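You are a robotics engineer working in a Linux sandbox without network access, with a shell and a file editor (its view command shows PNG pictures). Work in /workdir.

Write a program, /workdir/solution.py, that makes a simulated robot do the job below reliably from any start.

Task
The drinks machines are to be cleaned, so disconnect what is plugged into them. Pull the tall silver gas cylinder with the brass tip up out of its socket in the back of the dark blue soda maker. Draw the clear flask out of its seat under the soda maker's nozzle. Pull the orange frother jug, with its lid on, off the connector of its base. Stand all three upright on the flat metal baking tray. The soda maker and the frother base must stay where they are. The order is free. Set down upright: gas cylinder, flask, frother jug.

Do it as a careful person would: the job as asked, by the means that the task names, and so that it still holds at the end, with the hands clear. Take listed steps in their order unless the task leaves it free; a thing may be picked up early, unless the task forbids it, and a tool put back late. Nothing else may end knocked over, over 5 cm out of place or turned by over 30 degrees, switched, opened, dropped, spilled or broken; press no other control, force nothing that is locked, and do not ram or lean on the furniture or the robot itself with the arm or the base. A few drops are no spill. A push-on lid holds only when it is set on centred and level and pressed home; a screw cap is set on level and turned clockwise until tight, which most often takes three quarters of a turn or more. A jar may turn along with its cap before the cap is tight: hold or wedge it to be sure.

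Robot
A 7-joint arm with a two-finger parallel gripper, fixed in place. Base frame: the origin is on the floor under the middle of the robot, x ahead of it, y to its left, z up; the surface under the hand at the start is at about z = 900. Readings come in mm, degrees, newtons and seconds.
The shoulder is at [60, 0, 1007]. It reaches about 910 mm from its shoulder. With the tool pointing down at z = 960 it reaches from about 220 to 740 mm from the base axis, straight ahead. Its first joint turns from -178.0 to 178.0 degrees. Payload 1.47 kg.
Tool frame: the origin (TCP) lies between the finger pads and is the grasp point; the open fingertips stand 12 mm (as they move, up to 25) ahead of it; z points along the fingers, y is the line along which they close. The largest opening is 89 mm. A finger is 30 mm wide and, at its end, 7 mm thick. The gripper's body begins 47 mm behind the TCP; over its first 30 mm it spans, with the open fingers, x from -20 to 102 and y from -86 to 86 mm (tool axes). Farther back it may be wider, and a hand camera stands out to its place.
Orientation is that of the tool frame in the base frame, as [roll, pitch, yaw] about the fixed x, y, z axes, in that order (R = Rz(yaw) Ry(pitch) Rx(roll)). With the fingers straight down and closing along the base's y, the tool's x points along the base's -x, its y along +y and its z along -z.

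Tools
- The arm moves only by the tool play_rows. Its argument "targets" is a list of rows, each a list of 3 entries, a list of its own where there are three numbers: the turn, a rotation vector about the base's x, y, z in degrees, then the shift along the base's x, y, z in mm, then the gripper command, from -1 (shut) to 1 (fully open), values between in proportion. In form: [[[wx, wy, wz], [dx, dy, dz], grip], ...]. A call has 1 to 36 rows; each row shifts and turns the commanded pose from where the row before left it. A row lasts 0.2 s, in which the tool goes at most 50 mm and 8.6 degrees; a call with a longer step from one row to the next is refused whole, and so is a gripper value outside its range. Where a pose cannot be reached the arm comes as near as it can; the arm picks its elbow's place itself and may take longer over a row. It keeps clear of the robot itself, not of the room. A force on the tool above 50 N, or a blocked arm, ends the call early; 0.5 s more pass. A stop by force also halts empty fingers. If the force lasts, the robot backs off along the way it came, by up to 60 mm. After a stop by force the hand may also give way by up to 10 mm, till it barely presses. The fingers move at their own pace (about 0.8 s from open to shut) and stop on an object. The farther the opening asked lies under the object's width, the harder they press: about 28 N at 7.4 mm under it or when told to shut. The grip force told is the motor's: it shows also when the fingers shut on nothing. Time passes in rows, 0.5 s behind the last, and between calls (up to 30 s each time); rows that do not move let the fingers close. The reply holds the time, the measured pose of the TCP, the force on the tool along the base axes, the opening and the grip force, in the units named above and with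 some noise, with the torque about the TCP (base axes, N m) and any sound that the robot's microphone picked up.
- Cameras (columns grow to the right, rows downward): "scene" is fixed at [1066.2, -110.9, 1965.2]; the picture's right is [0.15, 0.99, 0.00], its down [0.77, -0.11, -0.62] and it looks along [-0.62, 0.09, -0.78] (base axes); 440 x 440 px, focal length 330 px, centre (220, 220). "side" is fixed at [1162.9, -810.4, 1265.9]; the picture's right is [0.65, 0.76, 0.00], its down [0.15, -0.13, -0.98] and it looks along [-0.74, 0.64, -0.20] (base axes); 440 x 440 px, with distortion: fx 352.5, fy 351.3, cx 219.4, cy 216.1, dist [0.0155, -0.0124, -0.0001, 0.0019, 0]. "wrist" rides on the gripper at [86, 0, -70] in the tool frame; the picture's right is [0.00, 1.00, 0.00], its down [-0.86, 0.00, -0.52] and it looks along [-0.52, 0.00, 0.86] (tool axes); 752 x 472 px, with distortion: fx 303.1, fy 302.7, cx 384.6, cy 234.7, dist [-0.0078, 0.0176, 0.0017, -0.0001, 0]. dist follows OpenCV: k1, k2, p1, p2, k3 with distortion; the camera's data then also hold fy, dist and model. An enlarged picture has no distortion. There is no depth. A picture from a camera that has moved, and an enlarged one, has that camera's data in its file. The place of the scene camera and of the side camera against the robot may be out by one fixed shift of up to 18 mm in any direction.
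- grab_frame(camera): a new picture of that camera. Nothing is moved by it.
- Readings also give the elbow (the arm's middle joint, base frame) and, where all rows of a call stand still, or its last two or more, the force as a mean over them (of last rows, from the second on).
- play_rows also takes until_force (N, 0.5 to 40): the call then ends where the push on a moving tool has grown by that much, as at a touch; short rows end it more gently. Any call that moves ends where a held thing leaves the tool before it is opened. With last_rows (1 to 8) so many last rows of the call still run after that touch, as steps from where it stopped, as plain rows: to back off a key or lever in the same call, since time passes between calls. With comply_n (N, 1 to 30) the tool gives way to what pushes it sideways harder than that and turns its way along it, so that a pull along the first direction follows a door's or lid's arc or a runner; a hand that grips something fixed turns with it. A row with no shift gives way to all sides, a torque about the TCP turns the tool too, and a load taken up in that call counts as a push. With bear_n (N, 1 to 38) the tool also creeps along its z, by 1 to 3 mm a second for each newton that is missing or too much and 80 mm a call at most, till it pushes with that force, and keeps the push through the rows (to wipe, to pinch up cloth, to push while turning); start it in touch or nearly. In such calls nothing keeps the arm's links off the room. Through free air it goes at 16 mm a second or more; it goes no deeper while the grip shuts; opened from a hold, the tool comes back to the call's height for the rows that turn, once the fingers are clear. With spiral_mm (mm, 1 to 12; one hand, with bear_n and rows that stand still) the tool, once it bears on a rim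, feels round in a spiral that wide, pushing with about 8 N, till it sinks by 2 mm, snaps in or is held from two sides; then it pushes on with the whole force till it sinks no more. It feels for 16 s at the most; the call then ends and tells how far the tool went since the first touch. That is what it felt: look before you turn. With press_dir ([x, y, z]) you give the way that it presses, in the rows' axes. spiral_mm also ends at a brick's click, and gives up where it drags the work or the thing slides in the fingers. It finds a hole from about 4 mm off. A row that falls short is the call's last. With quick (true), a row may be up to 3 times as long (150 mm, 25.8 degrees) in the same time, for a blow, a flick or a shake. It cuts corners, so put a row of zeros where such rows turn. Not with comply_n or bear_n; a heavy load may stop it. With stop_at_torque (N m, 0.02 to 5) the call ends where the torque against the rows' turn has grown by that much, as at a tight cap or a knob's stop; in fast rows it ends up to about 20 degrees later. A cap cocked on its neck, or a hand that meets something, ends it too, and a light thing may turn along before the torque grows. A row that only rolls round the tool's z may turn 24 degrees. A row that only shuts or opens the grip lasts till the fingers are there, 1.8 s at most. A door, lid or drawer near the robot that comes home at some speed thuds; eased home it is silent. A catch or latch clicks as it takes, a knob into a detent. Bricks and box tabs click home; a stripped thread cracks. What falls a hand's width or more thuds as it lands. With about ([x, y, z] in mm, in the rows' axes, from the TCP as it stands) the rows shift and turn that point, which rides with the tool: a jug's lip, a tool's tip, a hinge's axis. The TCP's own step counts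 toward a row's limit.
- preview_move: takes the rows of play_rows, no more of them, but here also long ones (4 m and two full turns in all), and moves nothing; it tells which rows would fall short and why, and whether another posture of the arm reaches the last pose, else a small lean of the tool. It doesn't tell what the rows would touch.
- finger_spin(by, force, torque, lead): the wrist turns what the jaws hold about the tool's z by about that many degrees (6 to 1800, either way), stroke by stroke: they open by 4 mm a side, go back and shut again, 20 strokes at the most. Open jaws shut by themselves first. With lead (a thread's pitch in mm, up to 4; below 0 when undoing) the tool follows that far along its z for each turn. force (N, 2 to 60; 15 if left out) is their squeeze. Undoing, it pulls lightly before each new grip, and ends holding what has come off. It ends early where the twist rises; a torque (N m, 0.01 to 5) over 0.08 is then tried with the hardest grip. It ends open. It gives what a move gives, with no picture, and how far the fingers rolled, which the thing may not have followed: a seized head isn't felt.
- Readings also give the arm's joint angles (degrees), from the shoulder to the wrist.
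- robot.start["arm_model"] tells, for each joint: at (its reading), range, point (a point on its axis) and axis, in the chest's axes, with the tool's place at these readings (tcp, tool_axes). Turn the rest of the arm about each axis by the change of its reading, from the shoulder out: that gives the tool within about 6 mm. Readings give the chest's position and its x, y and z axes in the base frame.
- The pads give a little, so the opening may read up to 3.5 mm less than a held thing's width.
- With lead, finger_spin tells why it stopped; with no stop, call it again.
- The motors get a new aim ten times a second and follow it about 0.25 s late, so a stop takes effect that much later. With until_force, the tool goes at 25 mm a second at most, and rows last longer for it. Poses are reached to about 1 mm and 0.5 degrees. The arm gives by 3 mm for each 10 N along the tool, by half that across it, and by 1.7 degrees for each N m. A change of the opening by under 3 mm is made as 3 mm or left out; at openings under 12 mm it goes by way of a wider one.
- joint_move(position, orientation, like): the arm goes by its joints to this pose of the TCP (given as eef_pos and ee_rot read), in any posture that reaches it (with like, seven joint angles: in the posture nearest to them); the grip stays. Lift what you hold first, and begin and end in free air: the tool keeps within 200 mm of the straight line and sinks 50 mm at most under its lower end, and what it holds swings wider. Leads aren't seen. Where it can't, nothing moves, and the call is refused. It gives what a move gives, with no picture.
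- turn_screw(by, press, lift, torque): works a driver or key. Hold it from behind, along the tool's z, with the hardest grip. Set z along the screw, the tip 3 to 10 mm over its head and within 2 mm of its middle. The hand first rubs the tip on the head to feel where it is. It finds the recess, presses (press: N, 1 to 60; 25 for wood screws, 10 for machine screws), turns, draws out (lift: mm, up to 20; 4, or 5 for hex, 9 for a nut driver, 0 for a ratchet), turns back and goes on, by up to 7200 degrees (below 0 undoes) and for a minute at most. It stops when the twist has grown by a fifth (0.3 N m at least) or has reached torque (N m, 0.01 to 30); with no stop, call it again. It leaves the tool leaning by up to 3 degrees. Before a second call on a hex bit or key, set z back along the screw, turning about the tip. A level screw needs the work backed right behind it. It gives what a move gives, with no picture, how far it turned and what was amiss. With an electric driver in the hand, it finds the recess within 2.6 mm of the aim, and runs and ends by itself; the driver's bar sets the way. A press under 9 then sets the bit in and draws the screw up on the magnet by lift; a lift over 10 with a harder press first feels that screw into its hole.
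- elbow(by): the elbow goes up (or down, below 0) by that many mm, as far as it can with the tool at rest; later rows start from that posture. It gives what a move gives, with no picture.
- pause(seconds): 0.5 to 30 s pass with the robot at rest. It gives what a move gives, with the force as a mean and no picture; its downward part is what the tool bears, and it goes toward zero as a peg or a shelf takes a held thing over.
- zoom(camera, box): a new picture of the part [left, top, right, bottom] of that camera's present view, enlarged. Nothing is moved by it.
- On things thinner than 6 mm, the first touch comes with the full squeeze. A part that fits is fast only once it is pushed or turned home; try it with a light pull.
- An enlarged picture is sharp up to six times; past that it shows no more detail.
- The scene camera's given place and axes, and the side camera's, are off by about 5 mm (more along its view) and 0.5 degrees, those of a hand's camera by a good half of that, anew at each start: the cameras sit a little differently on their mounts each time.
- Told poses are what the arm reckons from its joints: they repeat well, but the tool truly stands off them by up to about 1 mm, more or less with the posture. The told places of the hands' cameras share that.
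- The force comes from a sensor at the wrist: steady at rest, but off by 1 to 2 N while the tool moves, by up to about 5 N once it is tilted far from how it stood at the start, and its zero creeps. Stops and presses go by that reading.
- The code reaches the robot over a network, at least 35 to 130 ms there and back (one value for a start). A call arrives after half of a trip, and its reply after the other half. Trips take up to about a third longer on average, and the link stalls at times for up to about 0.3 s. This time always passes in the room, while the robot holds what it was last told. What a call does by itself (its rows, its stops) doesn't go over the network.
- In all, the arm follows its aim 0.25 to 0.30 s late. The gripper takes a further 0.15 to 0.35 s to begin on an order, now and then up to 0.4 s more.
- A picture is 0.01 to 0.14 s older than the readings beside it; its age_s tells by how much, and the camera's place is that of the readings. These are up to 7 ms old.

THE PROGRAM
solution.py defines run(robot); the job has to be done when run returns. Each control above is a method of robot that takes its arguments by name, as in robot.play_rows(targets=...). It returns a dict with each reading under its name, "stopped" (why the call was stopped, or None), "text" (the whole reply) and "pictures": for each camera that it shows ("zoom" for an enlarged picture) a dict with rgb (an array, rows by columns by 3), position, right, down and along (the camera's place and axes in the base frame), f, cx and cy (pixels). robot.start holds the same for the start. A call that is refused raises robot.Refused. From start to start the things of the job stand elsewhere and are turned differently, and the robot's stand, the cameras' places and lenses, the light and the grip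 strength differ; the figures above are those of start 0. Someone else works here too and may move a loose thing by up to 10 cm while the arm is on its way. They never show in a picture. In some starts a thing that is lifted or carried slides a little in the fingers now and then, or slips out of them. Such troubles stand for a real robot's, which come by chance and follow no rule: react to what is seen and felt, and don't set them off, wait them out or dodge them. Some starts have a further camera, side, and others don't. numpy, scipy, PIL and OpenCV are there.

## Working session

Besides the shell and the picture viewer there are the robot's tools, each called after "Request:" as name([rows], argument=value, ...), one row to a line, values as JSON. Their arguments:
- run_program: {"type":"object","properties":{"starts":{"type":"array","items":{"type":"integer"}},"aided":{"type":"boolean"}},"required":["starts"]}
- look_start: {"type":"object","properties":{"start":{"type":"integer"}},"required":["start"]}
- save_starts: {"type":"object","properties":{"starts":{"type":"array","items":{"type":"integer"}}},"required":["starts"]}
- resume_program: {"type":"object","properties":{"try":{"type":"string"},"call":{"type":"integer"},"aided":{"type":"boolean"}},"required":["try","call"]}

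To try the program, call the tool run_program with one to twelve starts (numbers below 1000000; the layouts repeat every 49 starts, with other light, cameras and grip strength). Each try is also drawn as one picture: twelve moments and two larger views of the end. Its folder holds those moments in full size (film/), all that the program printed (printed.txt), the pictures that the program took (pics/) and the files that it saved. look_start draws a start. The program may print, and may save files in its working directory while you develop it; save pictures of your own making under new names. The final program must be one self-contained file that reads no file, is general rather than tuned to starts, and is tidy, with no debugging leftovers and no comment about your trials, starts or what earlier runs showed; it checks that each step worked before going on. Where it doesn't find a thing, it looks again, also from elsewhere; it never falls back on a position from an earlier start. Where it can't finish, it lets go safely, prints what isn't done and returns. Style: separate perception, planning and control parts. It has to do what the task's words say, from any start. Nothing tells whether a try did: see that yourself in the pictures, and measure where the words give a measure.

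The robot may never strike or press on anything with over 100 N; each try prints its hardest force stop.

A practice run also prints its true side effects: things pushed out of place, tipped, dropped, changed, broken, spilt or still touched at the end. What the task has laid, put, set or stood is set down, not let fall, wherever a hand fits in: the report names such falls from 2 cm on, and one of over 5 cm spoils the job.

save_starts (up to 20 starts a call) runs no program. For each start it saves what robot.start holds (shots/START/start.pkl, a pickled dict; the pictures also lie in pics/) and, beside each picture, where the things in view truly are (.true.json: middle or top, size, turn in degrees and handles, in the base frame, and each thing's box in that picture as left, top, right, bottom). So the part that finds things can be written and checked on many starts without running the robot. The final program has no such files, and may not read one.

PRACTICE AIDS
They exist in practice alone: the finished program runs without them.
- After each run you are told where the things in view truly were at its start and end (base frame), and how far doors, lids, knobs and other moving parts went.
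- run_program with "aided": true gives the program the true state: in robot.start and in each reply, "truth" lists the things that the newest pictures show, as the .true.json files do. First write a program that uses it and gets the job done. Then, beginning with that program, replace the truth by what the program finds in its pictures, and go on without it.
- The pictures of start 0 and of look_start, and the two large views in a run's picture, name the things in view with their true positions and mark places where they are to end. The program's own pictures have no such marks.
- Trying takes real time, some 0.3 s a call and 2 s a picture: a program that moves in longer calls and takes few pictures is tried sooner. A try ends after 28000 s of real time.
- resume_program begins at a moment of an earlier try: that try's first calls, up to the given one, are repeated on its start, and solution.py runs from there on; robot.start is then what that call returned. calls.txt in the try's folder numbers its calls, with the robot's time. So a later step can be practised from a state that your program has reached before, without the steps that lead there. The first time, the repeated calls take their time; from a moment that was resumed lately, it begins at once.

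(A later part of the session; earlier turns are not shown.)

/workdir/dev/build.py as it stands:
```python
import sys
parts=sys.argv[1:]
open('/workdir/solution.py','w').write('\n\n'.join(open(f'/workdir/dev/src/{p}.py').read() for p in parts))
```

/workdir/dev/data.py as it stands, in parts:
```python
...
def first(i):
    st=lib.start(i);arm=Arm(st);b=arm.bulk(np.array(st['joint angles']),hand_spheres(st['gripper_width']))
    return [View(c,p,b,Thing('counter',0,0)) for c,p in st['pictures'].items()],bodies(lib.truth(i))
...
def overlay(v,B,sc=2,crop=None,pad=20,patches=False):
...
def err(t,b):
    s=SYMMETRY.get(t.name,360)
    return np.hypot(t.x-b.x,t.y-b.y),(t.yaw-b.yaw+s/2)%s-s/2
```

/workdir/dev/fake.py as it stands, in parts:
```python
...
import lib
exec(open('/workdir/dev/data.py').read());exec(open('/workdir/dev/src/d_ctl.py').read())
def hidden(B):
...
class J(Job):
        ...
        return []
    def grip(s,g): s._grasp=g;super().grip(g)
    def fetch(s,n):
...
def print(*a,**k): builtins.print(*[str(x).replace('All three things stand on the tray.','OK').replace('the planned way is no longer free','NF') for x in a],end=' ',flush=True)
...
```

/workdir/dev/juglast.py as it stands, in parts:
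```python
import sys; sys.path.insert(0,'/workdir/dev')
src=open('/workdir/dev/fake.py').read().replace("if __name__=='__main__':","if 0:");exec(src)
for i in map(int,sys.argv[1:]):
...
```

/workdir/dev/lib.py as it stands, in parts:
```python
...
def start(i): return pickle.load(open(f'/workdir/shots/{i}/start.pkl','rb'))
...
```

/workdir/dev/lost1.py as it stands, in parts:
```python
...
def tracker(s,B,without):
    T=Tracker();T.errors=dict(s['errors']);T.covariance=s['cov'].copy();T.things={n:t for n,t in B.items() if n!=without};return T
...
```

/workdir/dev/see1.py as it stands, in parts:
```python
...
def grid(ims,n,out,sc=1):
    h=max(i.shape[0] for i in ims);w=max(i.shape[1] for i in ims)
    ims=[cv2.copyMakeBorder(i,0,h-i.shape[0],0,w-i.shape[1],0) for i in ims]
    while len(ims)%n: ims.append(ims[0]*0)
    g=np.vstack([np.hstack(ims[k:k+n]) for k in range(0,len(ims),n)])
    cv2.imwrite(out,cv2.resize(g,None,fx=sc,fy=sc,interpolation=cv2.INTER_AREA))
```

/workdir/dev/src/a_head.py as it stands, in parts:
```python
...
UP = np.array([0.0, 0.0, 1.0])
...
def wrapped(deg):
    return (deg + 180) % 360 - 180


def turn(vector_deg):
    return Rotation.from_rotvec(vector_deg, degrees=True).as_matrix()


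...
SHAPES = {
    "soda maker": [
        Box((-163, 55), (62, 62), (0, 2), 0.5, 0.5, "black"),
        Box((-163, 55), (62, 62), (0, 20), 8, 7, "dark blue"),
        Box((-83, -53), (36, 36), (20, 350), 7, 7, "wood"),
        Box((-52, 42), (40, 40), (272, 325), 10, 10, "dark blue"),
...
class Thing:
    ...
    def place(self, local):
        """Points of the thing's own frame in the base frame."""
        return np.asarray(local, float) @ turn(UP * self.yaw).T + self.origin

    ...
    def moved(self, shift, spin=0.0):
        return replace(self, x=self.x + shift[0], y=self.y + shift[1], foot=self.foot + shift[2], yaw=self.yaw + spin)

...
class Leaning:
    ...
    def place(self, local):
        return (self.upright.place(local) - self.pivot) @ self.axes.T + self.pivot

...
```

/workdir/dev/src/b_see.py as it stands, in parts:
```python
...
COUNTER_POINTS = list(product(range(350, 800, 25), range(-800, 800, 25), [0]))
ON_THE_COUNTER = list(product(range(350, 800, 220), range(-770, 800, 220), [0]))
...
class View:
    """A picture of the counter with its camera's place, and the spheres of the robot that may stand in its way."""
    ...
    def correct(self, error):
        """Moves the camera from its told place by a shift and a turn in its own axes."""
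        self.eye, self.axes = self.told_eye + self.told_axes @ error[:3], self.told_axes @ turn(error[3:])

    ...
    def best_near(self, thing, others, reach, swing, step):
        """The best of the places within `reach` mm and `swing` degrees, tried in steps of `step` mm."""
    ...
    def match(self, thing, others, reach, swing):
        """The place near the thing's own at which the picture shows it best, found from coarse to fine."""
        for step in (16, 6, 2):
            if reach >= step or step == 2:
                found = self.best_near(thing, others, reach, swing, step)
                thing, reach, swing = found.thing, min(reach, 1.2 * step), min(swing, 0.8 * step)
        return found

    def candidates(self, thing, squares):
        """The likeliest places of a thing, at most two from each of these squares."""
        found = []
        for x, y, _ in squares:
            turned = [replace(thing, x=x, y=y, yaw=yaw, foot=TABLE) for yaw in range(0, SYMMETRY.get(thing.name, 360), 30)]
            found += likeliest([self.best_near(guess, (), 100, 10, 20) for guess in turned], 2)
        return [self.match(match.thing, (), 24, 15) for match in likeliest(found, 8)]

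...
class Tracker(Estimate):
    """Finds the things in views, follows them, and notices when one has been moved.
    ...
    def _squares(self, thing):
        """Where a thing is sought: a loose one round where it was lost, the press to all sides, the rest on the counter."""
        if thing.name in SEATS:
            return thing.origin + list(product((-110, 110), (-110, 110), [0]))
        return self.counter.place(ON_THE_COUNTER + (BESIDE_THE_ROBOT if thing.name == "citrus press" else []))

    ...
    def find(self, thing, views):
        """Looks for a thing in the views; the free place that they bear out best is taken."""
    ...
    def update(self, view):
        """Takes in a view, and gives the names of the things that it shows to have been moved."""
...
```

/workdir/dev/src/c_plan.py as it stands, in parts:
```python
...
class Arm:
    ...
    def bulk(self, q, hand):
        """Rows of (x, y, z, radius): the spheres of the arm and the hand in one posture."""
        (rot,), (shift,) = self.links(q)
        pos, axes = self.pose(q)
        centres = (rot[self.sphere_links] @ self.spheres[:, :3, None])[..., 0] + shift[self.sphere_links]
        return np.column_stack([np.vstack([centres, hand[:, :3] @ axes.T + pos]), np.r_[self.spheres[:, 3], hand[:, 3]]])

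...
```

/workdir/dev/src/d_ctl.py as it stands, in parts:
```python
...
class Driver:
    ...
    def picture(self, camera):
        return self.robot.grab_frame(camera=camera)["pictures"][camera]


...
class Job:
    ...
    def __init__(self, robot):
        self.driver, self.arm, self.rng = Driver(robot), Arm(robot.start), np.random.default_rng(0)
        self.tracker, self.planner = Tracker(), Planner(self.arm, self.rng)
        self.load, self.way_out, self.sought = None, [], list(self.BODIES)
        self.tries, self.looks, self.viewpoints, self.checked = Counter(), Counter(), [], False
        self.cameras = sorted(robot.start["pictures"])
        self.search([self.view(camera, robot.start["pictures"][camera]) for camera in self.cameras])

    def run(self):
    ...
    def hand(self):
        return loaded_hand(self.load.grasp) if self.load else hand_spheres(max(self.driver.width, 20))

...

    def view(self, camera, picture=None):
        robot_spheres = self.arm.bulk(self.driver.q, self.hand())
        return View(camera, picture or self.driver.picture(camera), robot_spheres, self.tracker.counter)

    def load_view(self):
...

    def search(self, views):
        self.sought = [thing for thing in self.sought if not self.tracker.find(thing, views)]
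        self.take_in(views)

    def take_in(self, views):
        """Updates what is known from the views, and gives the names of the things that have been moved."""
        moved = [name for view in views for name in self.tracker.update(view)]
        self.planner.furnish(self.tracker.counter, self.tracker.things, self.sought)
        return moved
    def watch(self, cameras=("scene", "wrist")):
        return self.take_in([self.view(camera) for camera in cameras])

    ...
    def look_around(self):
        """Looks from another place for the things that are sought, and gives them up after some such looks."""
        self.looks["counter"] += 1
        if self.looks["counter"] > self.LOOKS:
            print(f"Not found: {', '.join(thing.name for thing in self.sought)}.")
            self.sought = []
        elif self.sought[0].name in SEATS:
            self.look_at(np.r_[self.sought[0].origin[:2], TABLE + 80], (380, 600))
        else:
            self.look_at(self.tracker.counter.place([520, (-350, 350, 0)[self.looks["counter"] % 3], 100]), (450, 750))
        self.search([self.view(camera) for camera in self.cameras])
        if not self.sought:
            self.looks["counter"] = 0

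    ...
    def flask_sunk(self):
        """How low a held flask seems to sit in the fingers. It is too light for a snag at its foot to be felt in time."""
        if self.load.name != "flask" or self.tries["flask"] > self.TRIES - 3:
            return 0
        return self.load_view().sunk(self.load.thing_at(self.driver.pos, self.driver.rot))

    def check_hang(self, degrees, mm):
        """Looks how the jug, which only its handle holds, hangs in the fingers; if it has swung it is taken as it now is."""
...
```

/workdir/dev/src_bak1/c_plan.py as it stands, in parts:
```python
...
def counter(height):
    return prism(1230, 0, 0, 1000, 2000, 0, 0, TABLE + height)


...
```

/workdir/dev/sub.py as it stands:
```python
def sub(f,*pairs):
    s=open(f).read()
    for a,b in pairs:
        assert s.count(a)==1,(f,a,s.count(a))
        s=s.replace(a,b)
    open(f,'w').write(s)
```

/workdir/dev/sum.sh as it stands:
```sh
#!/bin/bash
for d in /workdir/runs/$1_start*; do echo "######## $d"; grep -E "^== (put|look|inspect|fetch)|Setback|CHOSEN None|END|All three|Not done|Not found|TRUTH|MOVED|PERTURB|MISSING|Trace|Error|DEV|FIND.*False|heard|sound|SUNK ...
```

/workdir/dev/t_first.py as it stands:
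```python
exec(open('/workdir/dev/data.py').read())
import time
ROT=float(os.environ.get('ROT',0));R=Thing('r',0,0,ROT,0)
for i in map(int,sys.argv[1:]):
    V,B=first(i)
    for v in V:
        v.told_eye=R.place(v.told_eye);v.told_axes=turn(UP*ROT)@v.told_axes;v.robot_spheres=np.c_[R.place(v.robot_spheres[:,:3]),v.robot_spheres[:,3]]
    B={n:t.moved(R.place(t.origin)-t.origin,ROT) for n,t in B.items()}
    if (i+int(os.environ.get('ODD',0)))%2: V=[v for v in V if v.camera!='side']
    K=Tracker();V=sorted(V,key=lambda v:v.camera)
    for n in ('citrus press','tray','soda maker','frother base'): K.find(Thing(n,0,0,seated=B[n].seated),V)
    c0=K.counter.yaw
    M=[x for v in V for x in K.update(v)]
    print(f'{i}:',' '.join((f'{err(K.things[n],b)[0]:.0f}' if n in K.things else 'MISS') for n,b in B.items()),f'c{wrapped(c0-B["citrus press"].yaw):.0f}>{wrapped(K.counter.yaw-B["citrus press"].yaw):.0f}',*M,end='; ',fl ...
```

```bash
cd /workdir && python3 - <<'E'
exec(open('dev/sub.py').read())
sub('dev/fake.py',("    def grip(s,g):","    def check_hang(s,*a): pass\n    def flask_sunk(s): return 0\n    def grip(s,g):"))
E
cat > /tmp/t.py <<'E'
exec(open('/workdir/dev/data.py').read())
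ims=[]
for i,ROT in ((11,-90),(11,0),(17,0),(3,0)):
    R=Thing('r',0,0,ROT,0);V,B=first(i)
    for v in V:
        v.told_eye=R.place(v.told_eye);v.told_axes=turn(UP*ROT)@v.told_axes;v.robot_spheres=np.c_[R.place(v.robot_spheres[:,:3]),v.robot_spheres[:,3]];v.correct(np.zeros(6))
    B={n:t.moved(R.place(t.origin)-t.origin,ROT) for n,t in B.items()};t=B['citrus press']
    for v in V:
        if v.camera=='side': continue
        print(i,ROT,v.camera,'true',np.round(v.match(t,(),36,5)[1:],2),[(round(m.thing.x-t.x),round(m.thing.y-t.y),round(wrapped(m.thing.yaw-t.yaw)),round(m.rating,2)) for m in v.candidates(t,Tracker()._squares(t))])
        if v.camera=='scene' and ROT==0: ims.append(overlay(v,{'p':t},1))
lib.grid(ims,3,'/tmp/a.png')
E
(python3 /tmp/t.py > /tmp/a.txt &  timeout 560 python3 dev/fake.py 47 96 145 194 > /tmp/b.txt 2>&1; wait); cat /tmp/a.txt /tmp/b.txt
```

```text
11 -90 scene true [0.34 1.  ] [(-4, 25, 2, 0.34), (-6, 23, 2, 0.33), (-6, 23, 3, 0.33), (-6, 21, 2, 0.33), (134, 821, 164, 0.09), (432, -315, -120, 0.21), (476, 837, 147, 0.15), (-258, -89, 79, 0.12)]
11 -90 wrist true [0.45 0.35] [(0, -1, 0, 0.46), (238, -17, 160, 0.14), (14, -31, -160, 0.24), (0, -1, -1, 0.46), (-198, -165, 139, 0.2), (430, -365, -99, 0.24), (174, -137, 111, 0.19), (-230, -135, 100, 0.0)]
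11 0 scene true [0.66 1.  ] [(-25, -4, 2, 0.65), (-23, -6, 2, 0.65), (-5, -8, 7, 0.53), (11, -8, 161, 0.35), (-737, 402, 151, 0.33), (-679, 438, -43, 0.31), (35, -70, -11, 0.23), (-35, -72, -54, 0.28)]
11 0 wrist true [0.6  0.35] [(1, 0, 0, 0.6), (1, 0, -1, 0.6), (29, 18, -149, 0.35), (29, 16, -153, 0.37), (151, 176, 135, 0.17), (351, 426, -140, 0.28), (115, -210, 50, 0.0), (255, 550, 20, 0.0)]
17 0 scene true [0.68 0.84] [(15, 8, -2, 0.69), (15, 8, -2, 0.69), (15, 8, -2, 0.69), (15, 8, -1, 0.69), (-613, 602, 75, 0.0), (-603, 608, 88, 0.29), (-53, -74, -89, 0.24), (63, -76, 102, 0.23)]
17 0 wrist true [0.57 0.59] [(-1, 4, 0, 0.56), (15, -22, 89, 0.38), (-57, 246, 65, 0.11), (357, 400, -93, 0.33), (25, 12, -168, 0.44), (25, 14, -166, 0.44), (-33, -184, -83, 0.26), (-13, 454, -105, 0.23)]
3 0 scene true [0.71 1.  ] [(-31, 2, 0, 0.72), (-31, 2, 0, 0.72), (-31, 2, 0, 0.71), (-31, 2, 1, 0.71), (-597, 280, 150, 0.3), (-31, 46, 47, 0.33), (-135, 40, 137, 0.31), (-119, 40, 131, 0.36)]
3 0 wrist true [0.72 0.54] [(1, -4, -1, 0.73), (1, -4, -166, 0.53), (407, -456, -54, 0.54), (423, -460, -47, 0.58), (3, -4, 0, 0.72), (-37, -58, -72, 0.29), (389, -348, 82, 0.0), (-261, 292, 107, 0.12)]
47 <384+634> |  jug z78 o26 rel-100 p40 52s 2157mm h19 k13 [26+1] <434+218> | lask z100 o88.5 rel135 p15dn 46s 1221mm h18 k18 [15+0] <316+456> 
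   NF move 1/4 [0, 0, 0, 0, 0, 0, -95] part 0.999 room 26.6->33.1 free-part 0.988 q[-138, -98, 1, 103, 50, 100, -3] gain 0.00
 | nder z150 o76 rel20 p15 59s 1401mm h32 k32 [16+3] OK 
96 <281+318> |  jug z78 o24 rel-100 p32 44s 1790mm h8(rail,hand,[762, 136, 1013]) k24 [19+0] <433+222> | lask z100 o88.5 rel140 p10 37s 937mm h18 k12 [14+0] <358+485> | nder z150 o76 rel-15 p15 55s 1365mm h34 k51 [20+0] OK 
145 <321+560> |  jug z78 o26 rel-97 p34 47s 1977mm h12(rail,hand,[759, 138, 1016]) k21 [21+1] <702+417> 
   NF move 1/4 [-267, -232, -7, 0, 0, -86, 0] part 0.385 room 26.3->19.0 free-part 0.385 q[21, 44, -165, 148, 72, 133, -120] gain 0.44
 | lask z100 o88.5 rel140 p10 44s 1267mm h24 k12 [19+3] <688+459> | nder z150 o76 rel-10 p15 64s 1954mm h17 k17 [28+1] OK 
194 <316+276> |  jug z78 o24 rel-100 p32 47s 1862mm h7(plug,hand,L[694, 183, 1027]) k28 [16+0] <633+189> | lask z100 o88.5 rel135 p10 38s 1081mm h18 k18 [17+0] <396+290> | nder z150 o76 rel10 p15 63s 1303mm h34 k41 [17+0] OK 
```

```bash
cd /workdir && sed -i "s/if (i+int(os.environ.get('ODD',0)))%2: /if os.environ.get('NOSIDE') or (i+int(os.environ.get('ODD',0)))%2: /" dev/t_first.py && S="$(seq 0 22) $(seq 24 46) 48"; (NOSIDE=1 ROT=45 timeout 570 python3 dev/t_first.py $S > /tmp/a.txt &  NOSIDE=1 ROT=-45 timeout 570 python3 dev/t_first.py $S > /tmp/b.txt; wait); for f in a b; do tr ';' '\n' < /tmp/$f.txt | awk '{n++; bad=0; for(i=2;i<=5;i++) if($i=="MISS"||$i+0>11) bad=1; split($6,c,">"); if(c[2]*c[2]>4||NF>6) bad=1; if(bad) print} END{print n" starts"}'; done
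```

```text
 27: 3 MISS 10 4 c4>-0
 45: 5 MISS 1 4 c2>1
48 starts
 27: 3 MISS 11 5 c0>-0
48 starts
```

```bash
cd /workdir && python3 - <<'E'
exec(open('dev/sub.py').read())
sub('dev/src/d_ctl.py',
('''        self.search([self.view(camera, robot.start["pictures"][camera]) for camera in self.cameras])
''','''        self.search(robot.start["pictures"])
'''),
('''    def view(self, camera, picture=None):
        robot_spheres = self.arm.bulk(self.driver.q, self.hand())
        return View(camera, picture or self.driver.picture(camera), robot_spheres, self.tracker.counter)
''','''    def pictures(self, cameras):
        return {camera: self.driver.picture(camera) for camera in cameras}

    def view(self, camera, picture):
        return View(camera, picture, self.arm.bulk(self.driver.q, self.hand()), self.tracker.counter)

    def views(self, pictures):
        return [self.view(camera, pictures[camera]) for camera in sorted(pictures)]
'''),
('''    def search(self, views):
        self.sought = [thing for thing in self.sought if not self.tracker.find(thing, views)]
        self.take_in(views)

    def take_in(self, views):
        """Updates what is known from the views, and gives the names of the things that have been moved."""
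        moved = [name for view in views for name in self.tracker.update(view)]
''','''    def search(self, pictures):
        """Looks for each thing that is sought, with what is by then known of the counter."""
        self.sought = [thing for thing in self.sought if not self.tracker.find(thing, self.views(pictures))]
        self.take_in(pictures)

    def take_in(self, pictures):
        """Updates what is known from the pictures, and gives the names of the things that have been moved."""
        moved = [name for view in self.views(pictures) for name in self.tracker.update(view)]
'''),
('''        return self.take_in([self.view(camera) for camera in cameras])''','''        return self.take_in(self.pictures(cameras))'''),
('''        self.search([self.view(camera) for camera in self.cameras])''','''        self.search(self.pictures(self.cameras))'''))
sub('dev/t_first.py',
("    for n in ('citrus press','tray','soda maker','frother base'): K.find(Thing(n,0,0,seated=B[n].seated),V)\n",
"""    for n in ('citrus press','tray','soda maker','frother base'):
        K.find(Thing(n,0,0,seated=B[n].seated),V)
        for v in V: v.counter_points=K.counter.place(COUNTER_POINTS);v.maps={};v.__dict__.pop('colour_maps',0)
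"""))
E
NOSIDE=1 ROT=45 python3 dev/t_first.py 27 45;NOSIDE=1 ROT=-45 python3 dev/t_first.py 27; NOSIDE=1 python3 dev/t_first.py 27 45
cat > /tmp/t.py <<'E'
exec(open('/workdir/dev/data.py').read())
for i,ROT in ((27,0),(27,45),(45,45)):
    R=Thing('r',0,0,ROT,0);V,B=first(i)
    for v in V:
        v.told_eye=R.place(v.told_eye);v.told_axes=turn(UP*ROT)@v.told_axes;v.robot_spheres=np.c_[R.place(v.robot_spheres[:,:3]),v.robot_spheres[:,3]];v.correct(np.zeros(6));C=Thing('c',0,0,ROT);v.counter_points=C.place(COUNTER_POINTS)
    B={n:t.moved(R.place(t.origin)-t.origin,ROT) for n,t in B.items()};t=B['frother base']
    for v in V:
        if v.camera!='scene': continue
        print(i,ROT,v.camera,'true',np.round(v.match(t,(),36,5)[1:],2),[(round(m.thing.x-t.x),round(m.thing.y-t.y),round(wrapped(m.thing.yaw-t.yaw)),round(m.rating,2)) for m in v.candidates(t,C.place(ON_THE_COUNTER))],np.round(v.best_near(t,(),100,10,20)[1:],2))
E
echo; python3 /tmp/t.py
```

```text
27: 3 2 10 4 c4>0; 45: 5 MISS 1 4 c2>1; 27: 4 MISS 13 8 c0>0; 27: 3 2 10 4 c1>-0; 45: 4 6 1 4 c3>1; 
27 0 scene true [0.54 1.  ] [(2, -4, -1, 0.55), (2, -6, -61, 0.44), (4, -4, 116, 0.48), (4, -2, -109, 0.5), (2, -4, 0, 0.55), (274, -1238, -117, 0.28), (2, -4, -1, 0.55), (2, -4, -1, 0.54)] [0.49 1.  ]
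27 45 scene true [0.56 1.  ] [(1070, -681, -82, 0.3), (1070, -683, -114, 0.28), (25, 30, -114, 0.23), (59, -237, 109, 0.27), (15, 12, -51, 0.29), (340, -167, -100, 0.19), (61, -239, -137, 0.26), (346, -191, 176, 0.2)] [0.49 1.  ]
45 45 scene true [0.5 1. ] [(-5, 12, 86, 0.4), (-5, 12, 169, 0.48), (39, -6, 32, 0.35), (49, 28, 27, 0.35), (-8, 10, -172, 0.47), (-8, 12, -122, 0.41), (264, -626, 53, 0.21), (256, -628, -11, 0.23)] [0.44 1.  ]
```

```bash
cd /workdir && python3 - <<'E'
exec(open('dev/sub.py').read())
sub('dev/src/b_see.py',
('''        found = []
        for x, y, _ in squares:''','''        found, step = [], 12 if isinstance(SHAPES[thing.name][0], Round) else 20
        for x, y, _ in squares:'''),
('self.best_near(guess, (), 100, 10, 20)','self.best_near(guess, (), 110, 10, step)'))
E
cat > /tmp/t.py <<'E'
exec(open('/workdir/dev/data.py').read())
import time
rng=np.random.default_rng(int(sys.argv[1]));o=[];T=0
for i in [i for i in range(49) if i!=23]:
    ROT=rng.uniform(-45,45);R=Thing('r',0,0,ROT,0);V,B=first(i)
    for v in V:
        v.told_eye=R.place(v.told_eye);v.told_axes=turn(UP*ROT)@v.told_axes;v.robot_spheres=np.c_[R.place(v.robot_spheres[:,:3]),v.robot_spheres[:,3]];v.correct(np.zeros(6));C=Thing('c',0,0,ROT+B['citrus press'].yaw);v.counter_points=C.place(COUNTER_POINTS)
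    B={n:t.moved(R.place(t.origin)-t.origin,ROT) for n,t in B.items()};t=B['frother base']
    v=[v for v in V if v.camera=='scene'][0];t0=time.time();c=v.candidates(t,C.place(ON_THE_COUNTER));T=time.time()-t0
    g=[m.rating for m in c if err(m.thing,t)[0]<45];b=[m.rating for m in c if err(m.thing,t)[0]>=45]
    o.append(f'{i}:{max(g,default=0):.2f}/{max(b,default=0):.2f}')
print(*o,T)
E
(python3 /tmp/t.py 1 > /tmp/a.txt & python3 /tmp/t.py 2 > /tmp/b.txt; wait); cat /tmp/a.txt /tmp/b.txt
```

```text
0:0.59/0.27 1:0.65/0.40 2:0.60/0.28 3:0.58/0.57 4:0.57/0.27 5:0.54/0.24 6:0.55/0.38 7:0.60/0.37 8:0.50/0.36 9:0.59/0.23 10:0.53/0.25 11:0.62/0.27 12:0.61/0.36 13:0.53/0.35 14:0.60/0.29 15:0.59/0.28 16:0.63/0.26 17:0.67/0.21 18:0.64/0.33 19:0.59/0.24 20:0.72/0.37 21:0.48/0.24 22:0.62/0.29 24:0.61/0.31 25:0.55/0.26 26:0.62/0.18 27:0.56/0.24 28:0.58/0.35 29:0.53/0.35 30:0.63/0.23 31:0.65/0.31 32:0.54/0.33 33:0.61/0.45 34:0.59/0.32 35:0.58/0.37 36:0.58/0.24 37:0.41/0.25 38:0.57/0.39 39:0.64/0.26 40:0.72/0.27 41:0.57/0.31 42:0.60/0.24 43:0.62/0.26 44:0.61/0.33 45:0.50/0.33 46:0.61/0.28 47:0.50/0.25 48:0.65/0.40 1.0679919719696045
0:0.58/0.26 1:0.66/0.14 2:0.61/0.22 3:0.63/0.62 4:0.50/0.27 5:0.54/0.23 6:0.56/0.38 7:0.59/0.37 8:0.49/0.42 9:0.58/0.35 10:0.54/0.25 11:0.62/0.30 12:0.62/0.27 13:0.53/0.35 14:0.60/0.31 15:0.58/0.33 16:0.62/0.24 17:0.67/0.12 18:0.64/0.31 19:0.58/0.25 20:0.73/0.35 21:0.48/0.25 22:0.59/0.32 24:0.61/0.32 25:0.52/0.26 26:0.61/0.37 27:0.55/0.27 28:0.59/0.34 29:0.54/0.36 30:0.63/0.24 31:0.65/0.29 32:0.50/0.32 33:0.65/0.37 34:0.60/0.33 35:0.57/0.36 36:0.61/0.23 37:0.38/0.30 38:0.57/0.41 39:0.64/0.40 40:0.72/0.27 41:0.58/0.31 42:0.61/0.28 43:0.62/0.26 44:0.61/0.33 45:0.50/0.31 46:0.61/0.25 47:0.53/0.27 48:0.64/0.37 1.1085011959075928
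```

```bash
cd /workdir && S="$(seq 0 22) $(seq 24 48) 96 145 194 243"; (NOSIDE=1 python3 dev/t_first.py $S > /tmp/a.txt &  ROT=45 python3 dev/t_first.py $(seq 0 22) $(seq 24 46) > /tmp/b.txt; wait); for f in a b; do tr ';' '\n' < /tmp/$f.txt | awk '{n++; bad=0; for(i=2;i<=5;i++) if($i=="MISS"||$i+0>11) bad=1; split($6,c,">"); if(c[2]*c[2]>4||NF>6) bad=1; if(bad) print} END{print n" starts"}'; done; python3 dev/build.py a_head b_see c_plan d_ctl x_log
```

```text
53 starts
 45: 5 MISS 1 4 c2>1
47 starts
```

Request:
run_program(starts=[47,96,145,194,243], aided=true)

```text
start 47: the program ran to its end; ended at 412 s after 156 calls; force stops 0; side effects: none; picture: runs/048_start47/film.png
truly, at the start (base frame, mm): gas cylinder middle [448.0, -34.0, 1073.0], turned -28.0 degrees; baking tray middle [79.0, -585.0, 909.0], turned -135.0 degrees; soda flask middle [390.0, -142.0, 1028.0], turned -28.0 degrees; frother jug middle [730.0, 79.0, 987.0], turned 45.0 degrees; soda maker middle [416.0, -95.0, 1075.0], turned -28.0 degrees; milk frother base middle [726.0, 52.0, 915.0], turned 45.0 degrees; gas key middle [390.0, -142.0, 1228.0], slid to -0.0 (shut 0.0, open 3.0); soda maker head middle [391.0, -139.0, 1197.0], slid to 0.4 (shut 0.0, open 30.0); citrus press lever middle [249.0, -278.0, 1428.0], turned to -0.0 degrees (shut 0.0, open 105.0); citrus press ram middle [269.0, -368.0, 1209.0], slid to -0.0 (shut 0.0, open 85.0); lever citrus press middle [258.0, -357.0, 1095.0], turned 45.0 degrees; lettuce heart leaf middle [477.0, -286.0, 911.0], turned 45.0 degrees
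truly, at the end (base frame, mm): gas cylinder middle [120.0, -441.0, 1056.0], turned 42.0 degrees; baking tray middle [79.0, -585.0, 909.0], turned -135.0 degrees; soda flask middle [121.0, -540.0, 1011.0], turned -78.0 degrees; frother jug middle [-2.0, -652.0, 966.0], turned -6.0 degrees; soda maker middle [416.0, -95.0, 1075.0], turned -28.0 degrees; milk frother base middle [726.0, 52.0, 915.0], turned 45.0 degrees; frother lid middle [-24.0, -650.0, 1037.0], turned -5.0 degrees; lever citrus press middle [258.0, -357.0, 1095.0], turned 45.0 degrees; dinner fork middle [-139.0, -719.0, 901.0], turned -134.0 degrees; citrus press ram middle [269.0, -368.0, 1209.0], slid to -0.0 (shut 0.0, open 85.0)
truly, parts that move: gas key slides from 0 (shut) to 3 (open) mm: -0 at the start, -0 to -0 on the way, -0 at the end; soda maker head slides from 0 (shut) to 30 (open) mm: 0.4 at the start, 0.3 to 0.4 on the way, 0.3 at the end; citrus press lever turns from 0 (shut) to 105 (open) degrees: -0 at the start, -0 to -0 on the way, -0 at the end; citrus press ram slides from 0 (shut) to 85 (open) mm: -0 at the start, -0 to -0 on the way, -0 at the end; fridge door turns from 0 (shut) to 112 (open) degrees: 0 at the start, 0 to 0 on the way, 0 at the end; frother key slides from 0 (shut) to 3 (open) mm: -0 at the start, -0 to -0 on the way, -0 at the end; egg boiler switch turns from -8 (shut) to 8 (open) degrees: -8 at the start, -8 to -8 on the way, -8 at the end; cutlery top drawer slides from 0 (shut) to 414 (open) mm: 0 at the start, 0 to 0 on the way, 0 at the end

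start 96: the program ran to its end; ended at 303 s after 145 calls; force stops 0; side effects: none; picture: runs/048_start96/film.png
truly, at the start (base frame, mm): gas cylinder middle [448.0, -34.0, 1073.0], turned -28.0 degrees; baking tray middle [79.0, -585.0, 909.0], turned -135.0 degrees; soda flask middle [390.0, -142.0, 1028.0], turned -28.0 degrees; frother jug middle [730.0, 79.0, 987.0], turned 45.0 degrees; soda maker middle [416.0, -95.0, 1075.0], turned -28.0 degrees; milk frother base middle [726.0, 52.0, 915.0], turned 45.0 degrees; soda maker head middle [391.0, -139.0, 1197.0], slid to 0.4 (shut 0.0, open 30.0); gas key middle [390.0, -142.0, 1228.0], slid to -0.0 (shut 0.0, open 3.0); citrus press lever middle [249.0, -278.0, 1428.0], turned to -0.0 degrees (shut 0.0, open 105.0); citrus press ram middle [269.0, -368.0, 1209.0], slid to -0.0 (shut 0.0, open 85.0); lever citrus press middle [258.0, -357.0, 1095.0], turned 45.0 degrees; frother lid middle [714.0, 64.0, 1057.0], turned 45.0 degrees; lettuce heart leaf middle [477.0, -286.0, 911.0], turned 45.0 degrees
truly, at the end (base frame, mm): gas cylinder middle [139.0, -448.0, 1057.0], turned 96.0 degrees; baking tray middle [79.0, -585.0, 909.0], turned -135.0 degrees; soda flask middle [145.0, -564.0, 1011.0], turned -81.0 degrees; frother jug middle [1.0, -652.0, 966.0], turned -12.0 degrees; soda maker middle [416.0, -95.0, 1075.0], turned -28.0 degrees; milk frother base middle [726.0, 52.0, 915.0], turned 45.0 degrees; frother lid middle [-21.0, -647.0, 1037.0], turned -7.0 degrees; dinner fork middle [-139.0, -719.0, 901.0], turned -134.0 degrees; lever citrus press middle [258.0, -357.0, 1095.0], turned 45.0 degrees; citrus press ram middle [269.0, -368.0, 1209.0], slid to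 -0.0 (shut 0.0, open 85.0); dinner plate middle [-212.0, -849.0, 910.0], turned 135.0 degrees
truly, parts that move: soda maker head slides from 0 (shut) to 30 (open) mm: 0.4 at the start, 0.3 to 0.4 on the way, 0.3 at the end; gas key slides from 0 (shut) to 3 (open) mm: -0 at the start, -0 to -0 on the way, -0 at the end; citrus press lever turns from 0 (shut) to 105 (open) degrees: -0 at the start, -0 to -0 on the way, -0 at the end; citrus press ram slides from 0 (shut) to 85 (open) mm: -0 at the start, -0 to -0 on the way, -0 at the end; frother key slides from 0 (shut) to 3 (open) mm: -0 at the start, -0 to -0 on the way, -0 at the end; egg boiler switch turns from -8 (shut) to 8 (open) degrees: -8 at the start, -8 to -8 on the way, -8 at the end; mill crank turns from 0 (shut) to 360 (open) degrees: -0 at the start, -0 to -0 on the way, -0 at the end; fridge door turns from 0 (shut) to 112 (open) degrees: 0 at the start, 0 to 0 on the way, 0 at the end

start 145: the program ran to its end; ended at 398 s after 168 calls; force stops 0; side effects: none; picture: runs/048_start145/film.png
truly, at the start (base frame, mm): gas cylinder middle [448.0, -34.0, 1073.0], turned -28.0 degrees; baking tray middle [79.0, -585.0, 909.0], turned -135.0 degrees; soda flask middle [390.0, -142.0, 1028.0], turned -28.0 degrees; frother jug middle [730.0, 79.0, 987.0], turned 45.0 degrees; soda maker middle [416.0, -95.0, 1075.0], turned -28.0 degrees; milk frother base middle [726.0, 52.0, 915.0], turned 45.0 degrees; gas key middle [390.0, -142.0, 1228.0], slid to -0.0 (shut 0.0, open 3.0); soda maker head middle [391.0, -139.0, 1197.0], slid to 0.4 (shut 0.0, open 30.0); citrus press lever middle [249.0, -278.0, 1428.0], turned to -0.0 degrees (shut 0.0, open 105.0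); citrus press ram middle [269.0, -368.0, 1209.0], slid to -0.0 (shut 0.0, open 85.0); lever citrus press middle [258.0, -357.0, 1095.0], turned 45.0 degrees
truly, at the end (base frame, mm): gas cylinder middle [52.0, -515.0, 1056.0], turned 84.0 degrees; baking tray middle [79.0, -585.0, 909.0], turned -135.0 degrees; soda flask middle [147.0, -521.0, 1011.0], turned -89.0 degrees; frother jug middle [-3.0, -633.0, 966.0], turned 50.0 degrees; soda maker middle [416.0, -95.0, 1075.0], turned -28.0 degrees; milk frother base middle [726.0, 52.0, 915.0], turned 45.0 degrees; frother lid middle [-18.0, -649.0, 1037.0], turned 63.0 degrees; dinner fork middle [-139.0, -719.0, 901.0], turned -134.0 degrees; lever citrus press middle [258.0, -357.0, 1095.0], turned 45.0 degrees; citrus press ram middle [269.0, -368.0, 1209.0], slid to -0.0 (shut 0.0, open 85.0); dinner plate middle [-212.0, -849.0, 910.0], turned 135.0 degrees
truly, parts that move: gas key slides from 0 (shut) to 3 (open) mm: -0 at the start, -0 to -0 on the way, -0 at the end; soda maker head slides from 0 (shut) to 30 (open) mm: 0.4 at the start, 0.2 to 0.4 on the way, 0.2 at the end; citrus press lever turns from 0 (shut) to 105 (open) degrees: -0 at the start, -0 to -0 on the way, -0 at the end; citrus press ram slides from 0 (shut) to 85 (open) mm: -0 at the start, -0 to -0 on the way, -0 at the end; spinner crank turns from 0 (shut) to 360 (open) degrees: 0 at the start, 0 to 0 on the way, 0 at the end; spinner basket turns from 0 (shut) to 360 (open) degrees: 0 at the start, 0 to 0 on the way, 0 at the end; frother key slides from 0 (shut) to 3 (open) mm: -0 at the start, -0 to -0 on the way, -0 at the end; egg boiler switch turns from -8 (shut) to 8 (open) degrees: -8 at the start, -8 to -8 on the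 way, -8 at the end

start 194: the program ran to its end; ended at 318 s after 139 calls; force stops 0; side effects: none; picture: runs/048_start194/film.png
truly, at the start (base frame, mm): gas cylinder middle [448.0, -34.0, 1073.0], turned -28.0 degrees; baking tray middle [79.0, -585.0, 909.0], turned -135.0 degrees; soda flask middle [390.0, -142.0, 1028.0], turned -28.0 degrees; frother jug middle [730.0, 79.0, 987.0], turned 45.0 degrees; soda maker middle [416.0, -95.0, 1075.0], turned -28.0 degrees; milk frother base middle [726.0, 52.0, 915.0], turned 45.0 degrees; gas key middle [390.0, -142.0, 1228.0], slid to -0.0 (shut 0.0, open 3.0); soda maker head middle [391.0, -139.0, 1197.0], slid to 0.4 (shut 0.0, open 30.0); citrus press lever middle [249.0, -278.0, 1428.0], turned to -0.0 degrees (shut 0.0, open 105.0); citrus press ram middle [269.0, -368.0, 1209.0], slid to -0.0 (shut 0.0, open 85.0); lever citrus press middle [258.0, -357.0, 1095.0], turned 45.0 degrees
truly, at the end (base frame, mm): gas cylinder middle [28.0, -539.0, 1057.0], turned 2.0 degrees; baking tray middle [79.0, -585.0, 909.0], turned -135.0 degrees; soda flask middle [143.0, -517.0, 1011.0], turned -82.0 degrees; frother jug middle [8.0, -629.0, 966.0], turned 40.0 degrees; soda maker middle [416.0, -95.0, 1075.0], turned -28.0 degrees; milk frother base middle [726.0, 52.0, 915.0], turned 45.0 degrees; lever citrus press middle [258.0, -357.0, 1095.0], turned 45.0 degrees; frother lid middle [-9.0, -644.0, 1037.0], turned 41.0 degrees; citrus press ram middle [269.0, -368.0, 1209.0], slid to -0.0 (shut 0.0, open 85.0); juice glass middle [354.0, -552.0, 945.0], turned 135.0 degrees; dinner fork middle [-139.0, -719.0, 901.0], turned -134.0 degrees; juice glass middle [424.0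, -467.0, 945.0], turned 135.0 degrees; citrus press lever middle [249.0, -278.0, 1428.0], turned to -0.0 degrees (shut 0.0, open 105.0)
truly, parts that move: gas key slides from 0 (shut) to 3 (open) mm: -0 at the start, -0 to -0 on the way, -0 at the end; soda maker head slides from 0 (shut) to 30 (open) mm: 0.4 at the start, 0.3 to 0.4 on the way, 0.3 at the end; citrus press lever turns from 0 (shut) to 105 (open) degrees: -0 at the start, -0 to -0 on the way, -0 at the end; citrus press ram slides from 0 (shut) to 85 (open) mm: -0 at the start, -0 to -0 on the way, -0 at the end; frother key slides from 0 (shut) to 3 (open) mm: -0 at the start, -0 to -0 on the way, -0 at the end; egg boiler switch turns from -8 (shut) to 8 (open) degrees: -8 at the start, -8 to -8 on the way, -8 at the end; mill crank turns from 0 (shut) to 360 (open) degrees: -0 at the start, -0 to -0 on the way, -0 at the end; cutlery top drawer slides from 0 (shut) to 414 (open) mm: 0 at the start, 0 to 0 on the way, 0 at the end

start 243: the program ran to its end; ended at 352 s after 148 calls; force stops 0; side effects: none; picture: runs/048_start243/film.png
truly, at the start (base frame, mm): gas cylinder middle [448.0, -34.0, 1073.0], turned -28.0 degrees; baking tray middle [79.0, -585.0, 909.0], turned -135.0 degrees; soda flask middle [390.0, -142.0, 1028.0], turned -28.0 degrees; frother jug middle [730.0, 79.0, 987.0], turned 45.0 degrees; soda maker middle [416.0, -95.0, 1075.0], turned -28.0 degrees; milk frother base middle [726.0, 52.0, 915.0], turned 45.0 degrees; gas key middle [390.0, -142.0, 1228.0], slid to -0.0 (shut 0.0, open 3.0); soda maker head middle [391.0, -139.0, 1197.0], slid to 0.4 (shut 0.0, open 30.0); citrus press lever middle [249.0, -278.0, 1428.0],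 turned to -0.0 degrees (shut 0.0, open 105.0); citrus press ram middle [269.0, -368.0, 1209.0], slid to -0.0 (shut 0.0, open 85.0); lever citrus press middle [258.0, -357.0, 1095.0], turned 45.0 degrees; lettuce heart leaf middle [477.0, -286.0, 911.0], turned 45.0 degrees
truly, at the end (base frame, mm): gas cylinder middle [120.0, -443.0, 1056.0], turned 72.0 degrees; baking tray middle [79.0, -585.0, 909.0], turned -135.0 degrees; soda flask middle [122.0, -540.0, 1011.0], turned -99.0 degrees; frother jug middle [-14.0, -625.0, 966.0], turned 57.0 degrees; soda maker middle [416.0, -95.0, 1075.0], turned -28.0 degrees; milk frother base middle [726.0, 52.0, 915.0], turned 45.0 degrees; frother lid middle [-26.0, -644.0, 1037.0], turned 60.0 degrees; lever citrus press middle [258.0, -357.0, 1095.0], turned 45.0 degrees; citrus press ram middle [269.0, -368.0, 1209.0], slid to -0.0 (shut 0.0, open 85.0); dinner fork middle [-139.0, -719.0, 901.0], turned -134.0 degrees; citrus press lever middle [249.0, -278.0, 1428.0], turned to -0.0 degrees (shut 0.0, open 105.0); juice glass middle [354.0, -552.0, 945.0], turned 135.0 degrees
truly, parts that move: gas key slides from 0 (shut) to 3 (open) mm: -0 at the start, -0 to -0 on the way, -0 at the end; soda maker head slides from 0 (shut) to 30 (open) mm: 0.4 at the start, 0.3 to 0.4 on the way, 0.3 at the end; citrus press lever turns from 0 (shut) to 105 (open) degrees: -0 at the start, -0 to -0 on the way, -0 at the end; citrus press ram slides from 0 (shut) to 85 (open) mm: -0 at the start, -0 to -0 on the way, -0 at the end; frother key slides from 0 (shut) to 3 (open) mm: -0 at the start, -0 to -0 on the way, -0 at the end; egg boiler switch turns from -8 (shut) to 8 (open) degrees: -8 at the start, -8 to -8 on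 the way, -8 at the end; mill crank turns from 0 (shut) to 360 (open) degrees: -0 at the start, -0 to -0 on the way, -0 at the end; spinner basket turns from 0 (shut) to 360 (open) degrees: 0 at the start, 0 to 0 on the way, 0 at the end
```

```bash
cd /workdir && cp -r dev/src dev/src_bak10 && dev/sum.sh 048 70 | cut -c1-600; (ROT=-45 timeout 560 python3 dev/fake.py 7 11 13 19 43 48 > /tmp/a.txt 2>&1 &  ROT=45 timeout 560 python3 dev/fake.py 7 11 13 19 43 48 > /tmp/b.txt 2>&1; wait); grep -v "NF move" /tmp/a.txt | cut -c1-500; echo; echo +45; grep -v "NF move" /tmp/b.txt | cut -c1-700
```

```text
######## /workdir/runs/048_start145
i:tray;i:frother base;i:frother base;F:frother jug;i:soda maker;F:flask;   SUNK 0 true -1;   SUNK 0 true -1;F:gas cylinder;i:tray;All three things stand on the tray.;END 870s;
 [ 16. -60. -21.] tilt 8 yaw 101; [ 4. -1.  7.] tilt 0 yaw -46; [  3.  -0. -13.] tilt 0 yaw 77;
######## /workdir/runs/048_start194
i:tray;i:frother base;i:frother base;F:frother jug;   TRUTH frother jug [5.0, -637.0, 968.0] 37.0 -> [8.0, -629.0, 966.0];i:soda maker;F:flask;   SUNK 12 true 0;   SUNK 12 true 0;F:gas cylinder;Setback: the planned way is no longer free.;   DEV 36mm part1.0 dq [8, 2, 10, 0, -11, -7, 1] q0 [-104.1, -79.1, 27;i:tray;All three things stand on the tray.;END 701s;
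 [ 22. -54. -24.] tilt 17 yaw 114; [4. 1. 7.] tilt 0 yaw -45; [  6.   0. -26.] tilt 1 yaw 81;
######## /workdir/runs/048_start243
i:tray;i:frother base;i:frother base;F:frother jug;i:soda maker;F:flask;   SUNK 14 true 0;   SUNK 14 true 0;F:gas cylinder;Setback: the planned way is no longer free.;i:tray;All three things stand on the tray.;END 793s;
 [ 11. -59. -18.] tilt 4 yaw 96; [4. 0. 7.] tilt 0 yaw -45; [3. 0. 3.] tilt 0 yaw 115;
######## /workdir/runs/048_start47
i:tray;i:frother base;i:frother base;F:frother jug;i:soda maker;i:soda maker;F:flask;   SUNK 12 true 0;   SUNK 12 true 1;F:gas cylinder;   DEV 65mm part1.0 dq [12, -6, 6, 0, -13, -1, 10] q0 [32.4, 85.1, -15;Setback: the planned way is no longer free.;i:tray;All three things stand on the tray.;END 887s;
 [ 13. -59. -16.] tilt 0 yaw 99; [3. 1. 6.] tilt 0 yaw -45; [4. 1. 1.] tilt 0 yaw 115;
######## /workdir/runs/048_start96
i:tray;i:frother base;i:frother base;F:frother jug;F:flask;   SUNK 15 true 0;   SUNK 15 true 0;F:gas cylinder;Setback: the planned way is no longer free.;   DEV 25mm part1.0 dq [-6, 0, -2, -1, 6, 4, -3] q0 [-114.0, -59.8, 15;i:tray;All three things stand on the tray.;END 680s;
 [ 14. -59. -18.] tilt 5 yaw 99; [4. 0. 7.] tilt 0 yaw -45; [  4.  -0. -20.] tilt 6 yaw 99;
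 7 <423+382> |  jug z78 o26 rel-98 p34 46s 1798mm h12(rail,hand,[724, 102, 1016]) k23 [25+1] <722+491> | lask z100 o88.5 rel-120 p15dn 49s 2279mm h23 k16 [21+1] <756+732> | nder z150 o76 rel20 p15 64s 1934mm h21 k14 [24+0] OK 
11 <367+445> |  jug z78 o24 rel-100 p34 48s 2161mm h12(plug,hand,[736, 86, 1002]) k23 [22+0] <892+487> | lask z100 o88.5 rel120 p10 46s 1890mm h8(spinner,hand,L[588, -265, 1150]) k24 [30+0] <745+498> | nder z150 o76 rel-25 p15 68s 2006mm h32 k22 [35+1] OK 
13 <238+389> |  jug z78 o24 rel-100 p32 49s 2164mm h8(rail,hand,[726, 101, 1013]) k40 [19+1] <1134+338> | lask z100 o88.5 rel115 p14 48s 1782mm h18 k14 [14+0] <506+548> | nder z150 o76 rel10 p8 60s 2398mm h25 k27 [31+1] OK 
19 <465+470> |  jug z78 o24 rel-100 p34 48s 1720mm h12(plug,hand,[736, 86, 1002]) k18 [22+0] <553+788> Setback: NF. | lask z100 o88.5 rel-145 p10 58s 2189mm h13(rail,hand,[422, 10, 1023]) k21 [16+3] <558+548> | nder z150 o70 rel30 p15 62s 1898mm h30 k20 [29+1] OK 
43 <474+507> |  jug z78 o26 rel-100 p40 44s 2060mm h19 k20 [25+0] <653+223> | lask z100 o88.5 rel125 p10 38s 1051mm h24 k16 [25+0] <793+486> 
 | nder z150 o76 rel-25 p15 56s 1398mm h15(rail,hand,L[472, 55, 1133]) k23 [26+3] OK 
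48 <402+484> |  jug z78 o26 rel-97 p34 44s 1871mm h12(rail,hand,[759, 138, 1016]) k28 [23+0] <728+216> | lask z100 o88.5 rel-160 p15dn 38s 887mm h21 k21 [19+0] <500+515> | nder z150 o76 rel30 p8 62s 1685mm h15 k27 [24+0] OK 

+45
 7 Setback: no way found to bring the frother jug to the tray. Setback: no way to a place to look from. Setback: no way to a place to look from. Setback: no way to a place to look from. <430+298> | lask z100 o88.5 rel175 p10 42s 1227mm h34 k15 [20+0] <576+247> | nder z288 o34 rel175 p65 47s 1185mm h11(spinner,arm,L[4, 463, 1263]) k11 [67+0] Setback: no way found to bring the frother jug to the tray. Setback: no way to a place to look from. Setback: no way to a place to look from. Setback: no way to a place to look from. Setback: no way to a place to look from. Not done: frother jug not stood on the tray. 
11 Setback: no way found to bring the frother jug to the tray. Setback: no way to a place to look from. Setback: no way to a place to look from. Setback: no way to a place to look from. Setback: no way to a place to look from. <645+413> | lask z100 o88.5 rel115 p15dn 55s 2126mm h7(spinner,hand,L[243, 591, 1064]) k14 [33+1] <316+169> | nder z288 o44 rel75 p20 39s 998mm h32 k41 [52+0] Setback: no way found to bring the frother jug to the tray. Not done: frother jug not stood on the tray. 
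13 Setback: no way found to bring the frother jug to the tray. <922+224> | lask z100 o88.5 rel115 p20dn 40s 1420mm h19 k20 [30+0] <429+265> | nder z288 o44 rel55 p20 45s 1261mm h18 k18 [64+0] Setback: no way found to bring the frother jug to the tray. Not done: frother jug not stood on the tray. 
19 Setback: no way found to bring the frother jug to the tray. Setback: no way to a place to look from. Setback: no way to a place to look from. <943+482> | lask z100 o88.5 rel-155 p10 53s 2656mm h11(rail,hand,[-11, 426, 1024]) k25 [39+1] <347+193> | nder z288 o44 rel-60 p20 40s 926mm h24 k32 [60+0] Setback: no way found to bring the frother jug to the tray. Setback: no way to a place to look from. Setback: no way to a place to look from. Setback: no way to a place to look from. Not done: frother jug not stood on the tray. 
43 Setback: no way found to bring the frother jug to the tray. Setback: no way to a place to look from. Setback: no way to a place to look from. Setback: no way to a place to look from. 
```

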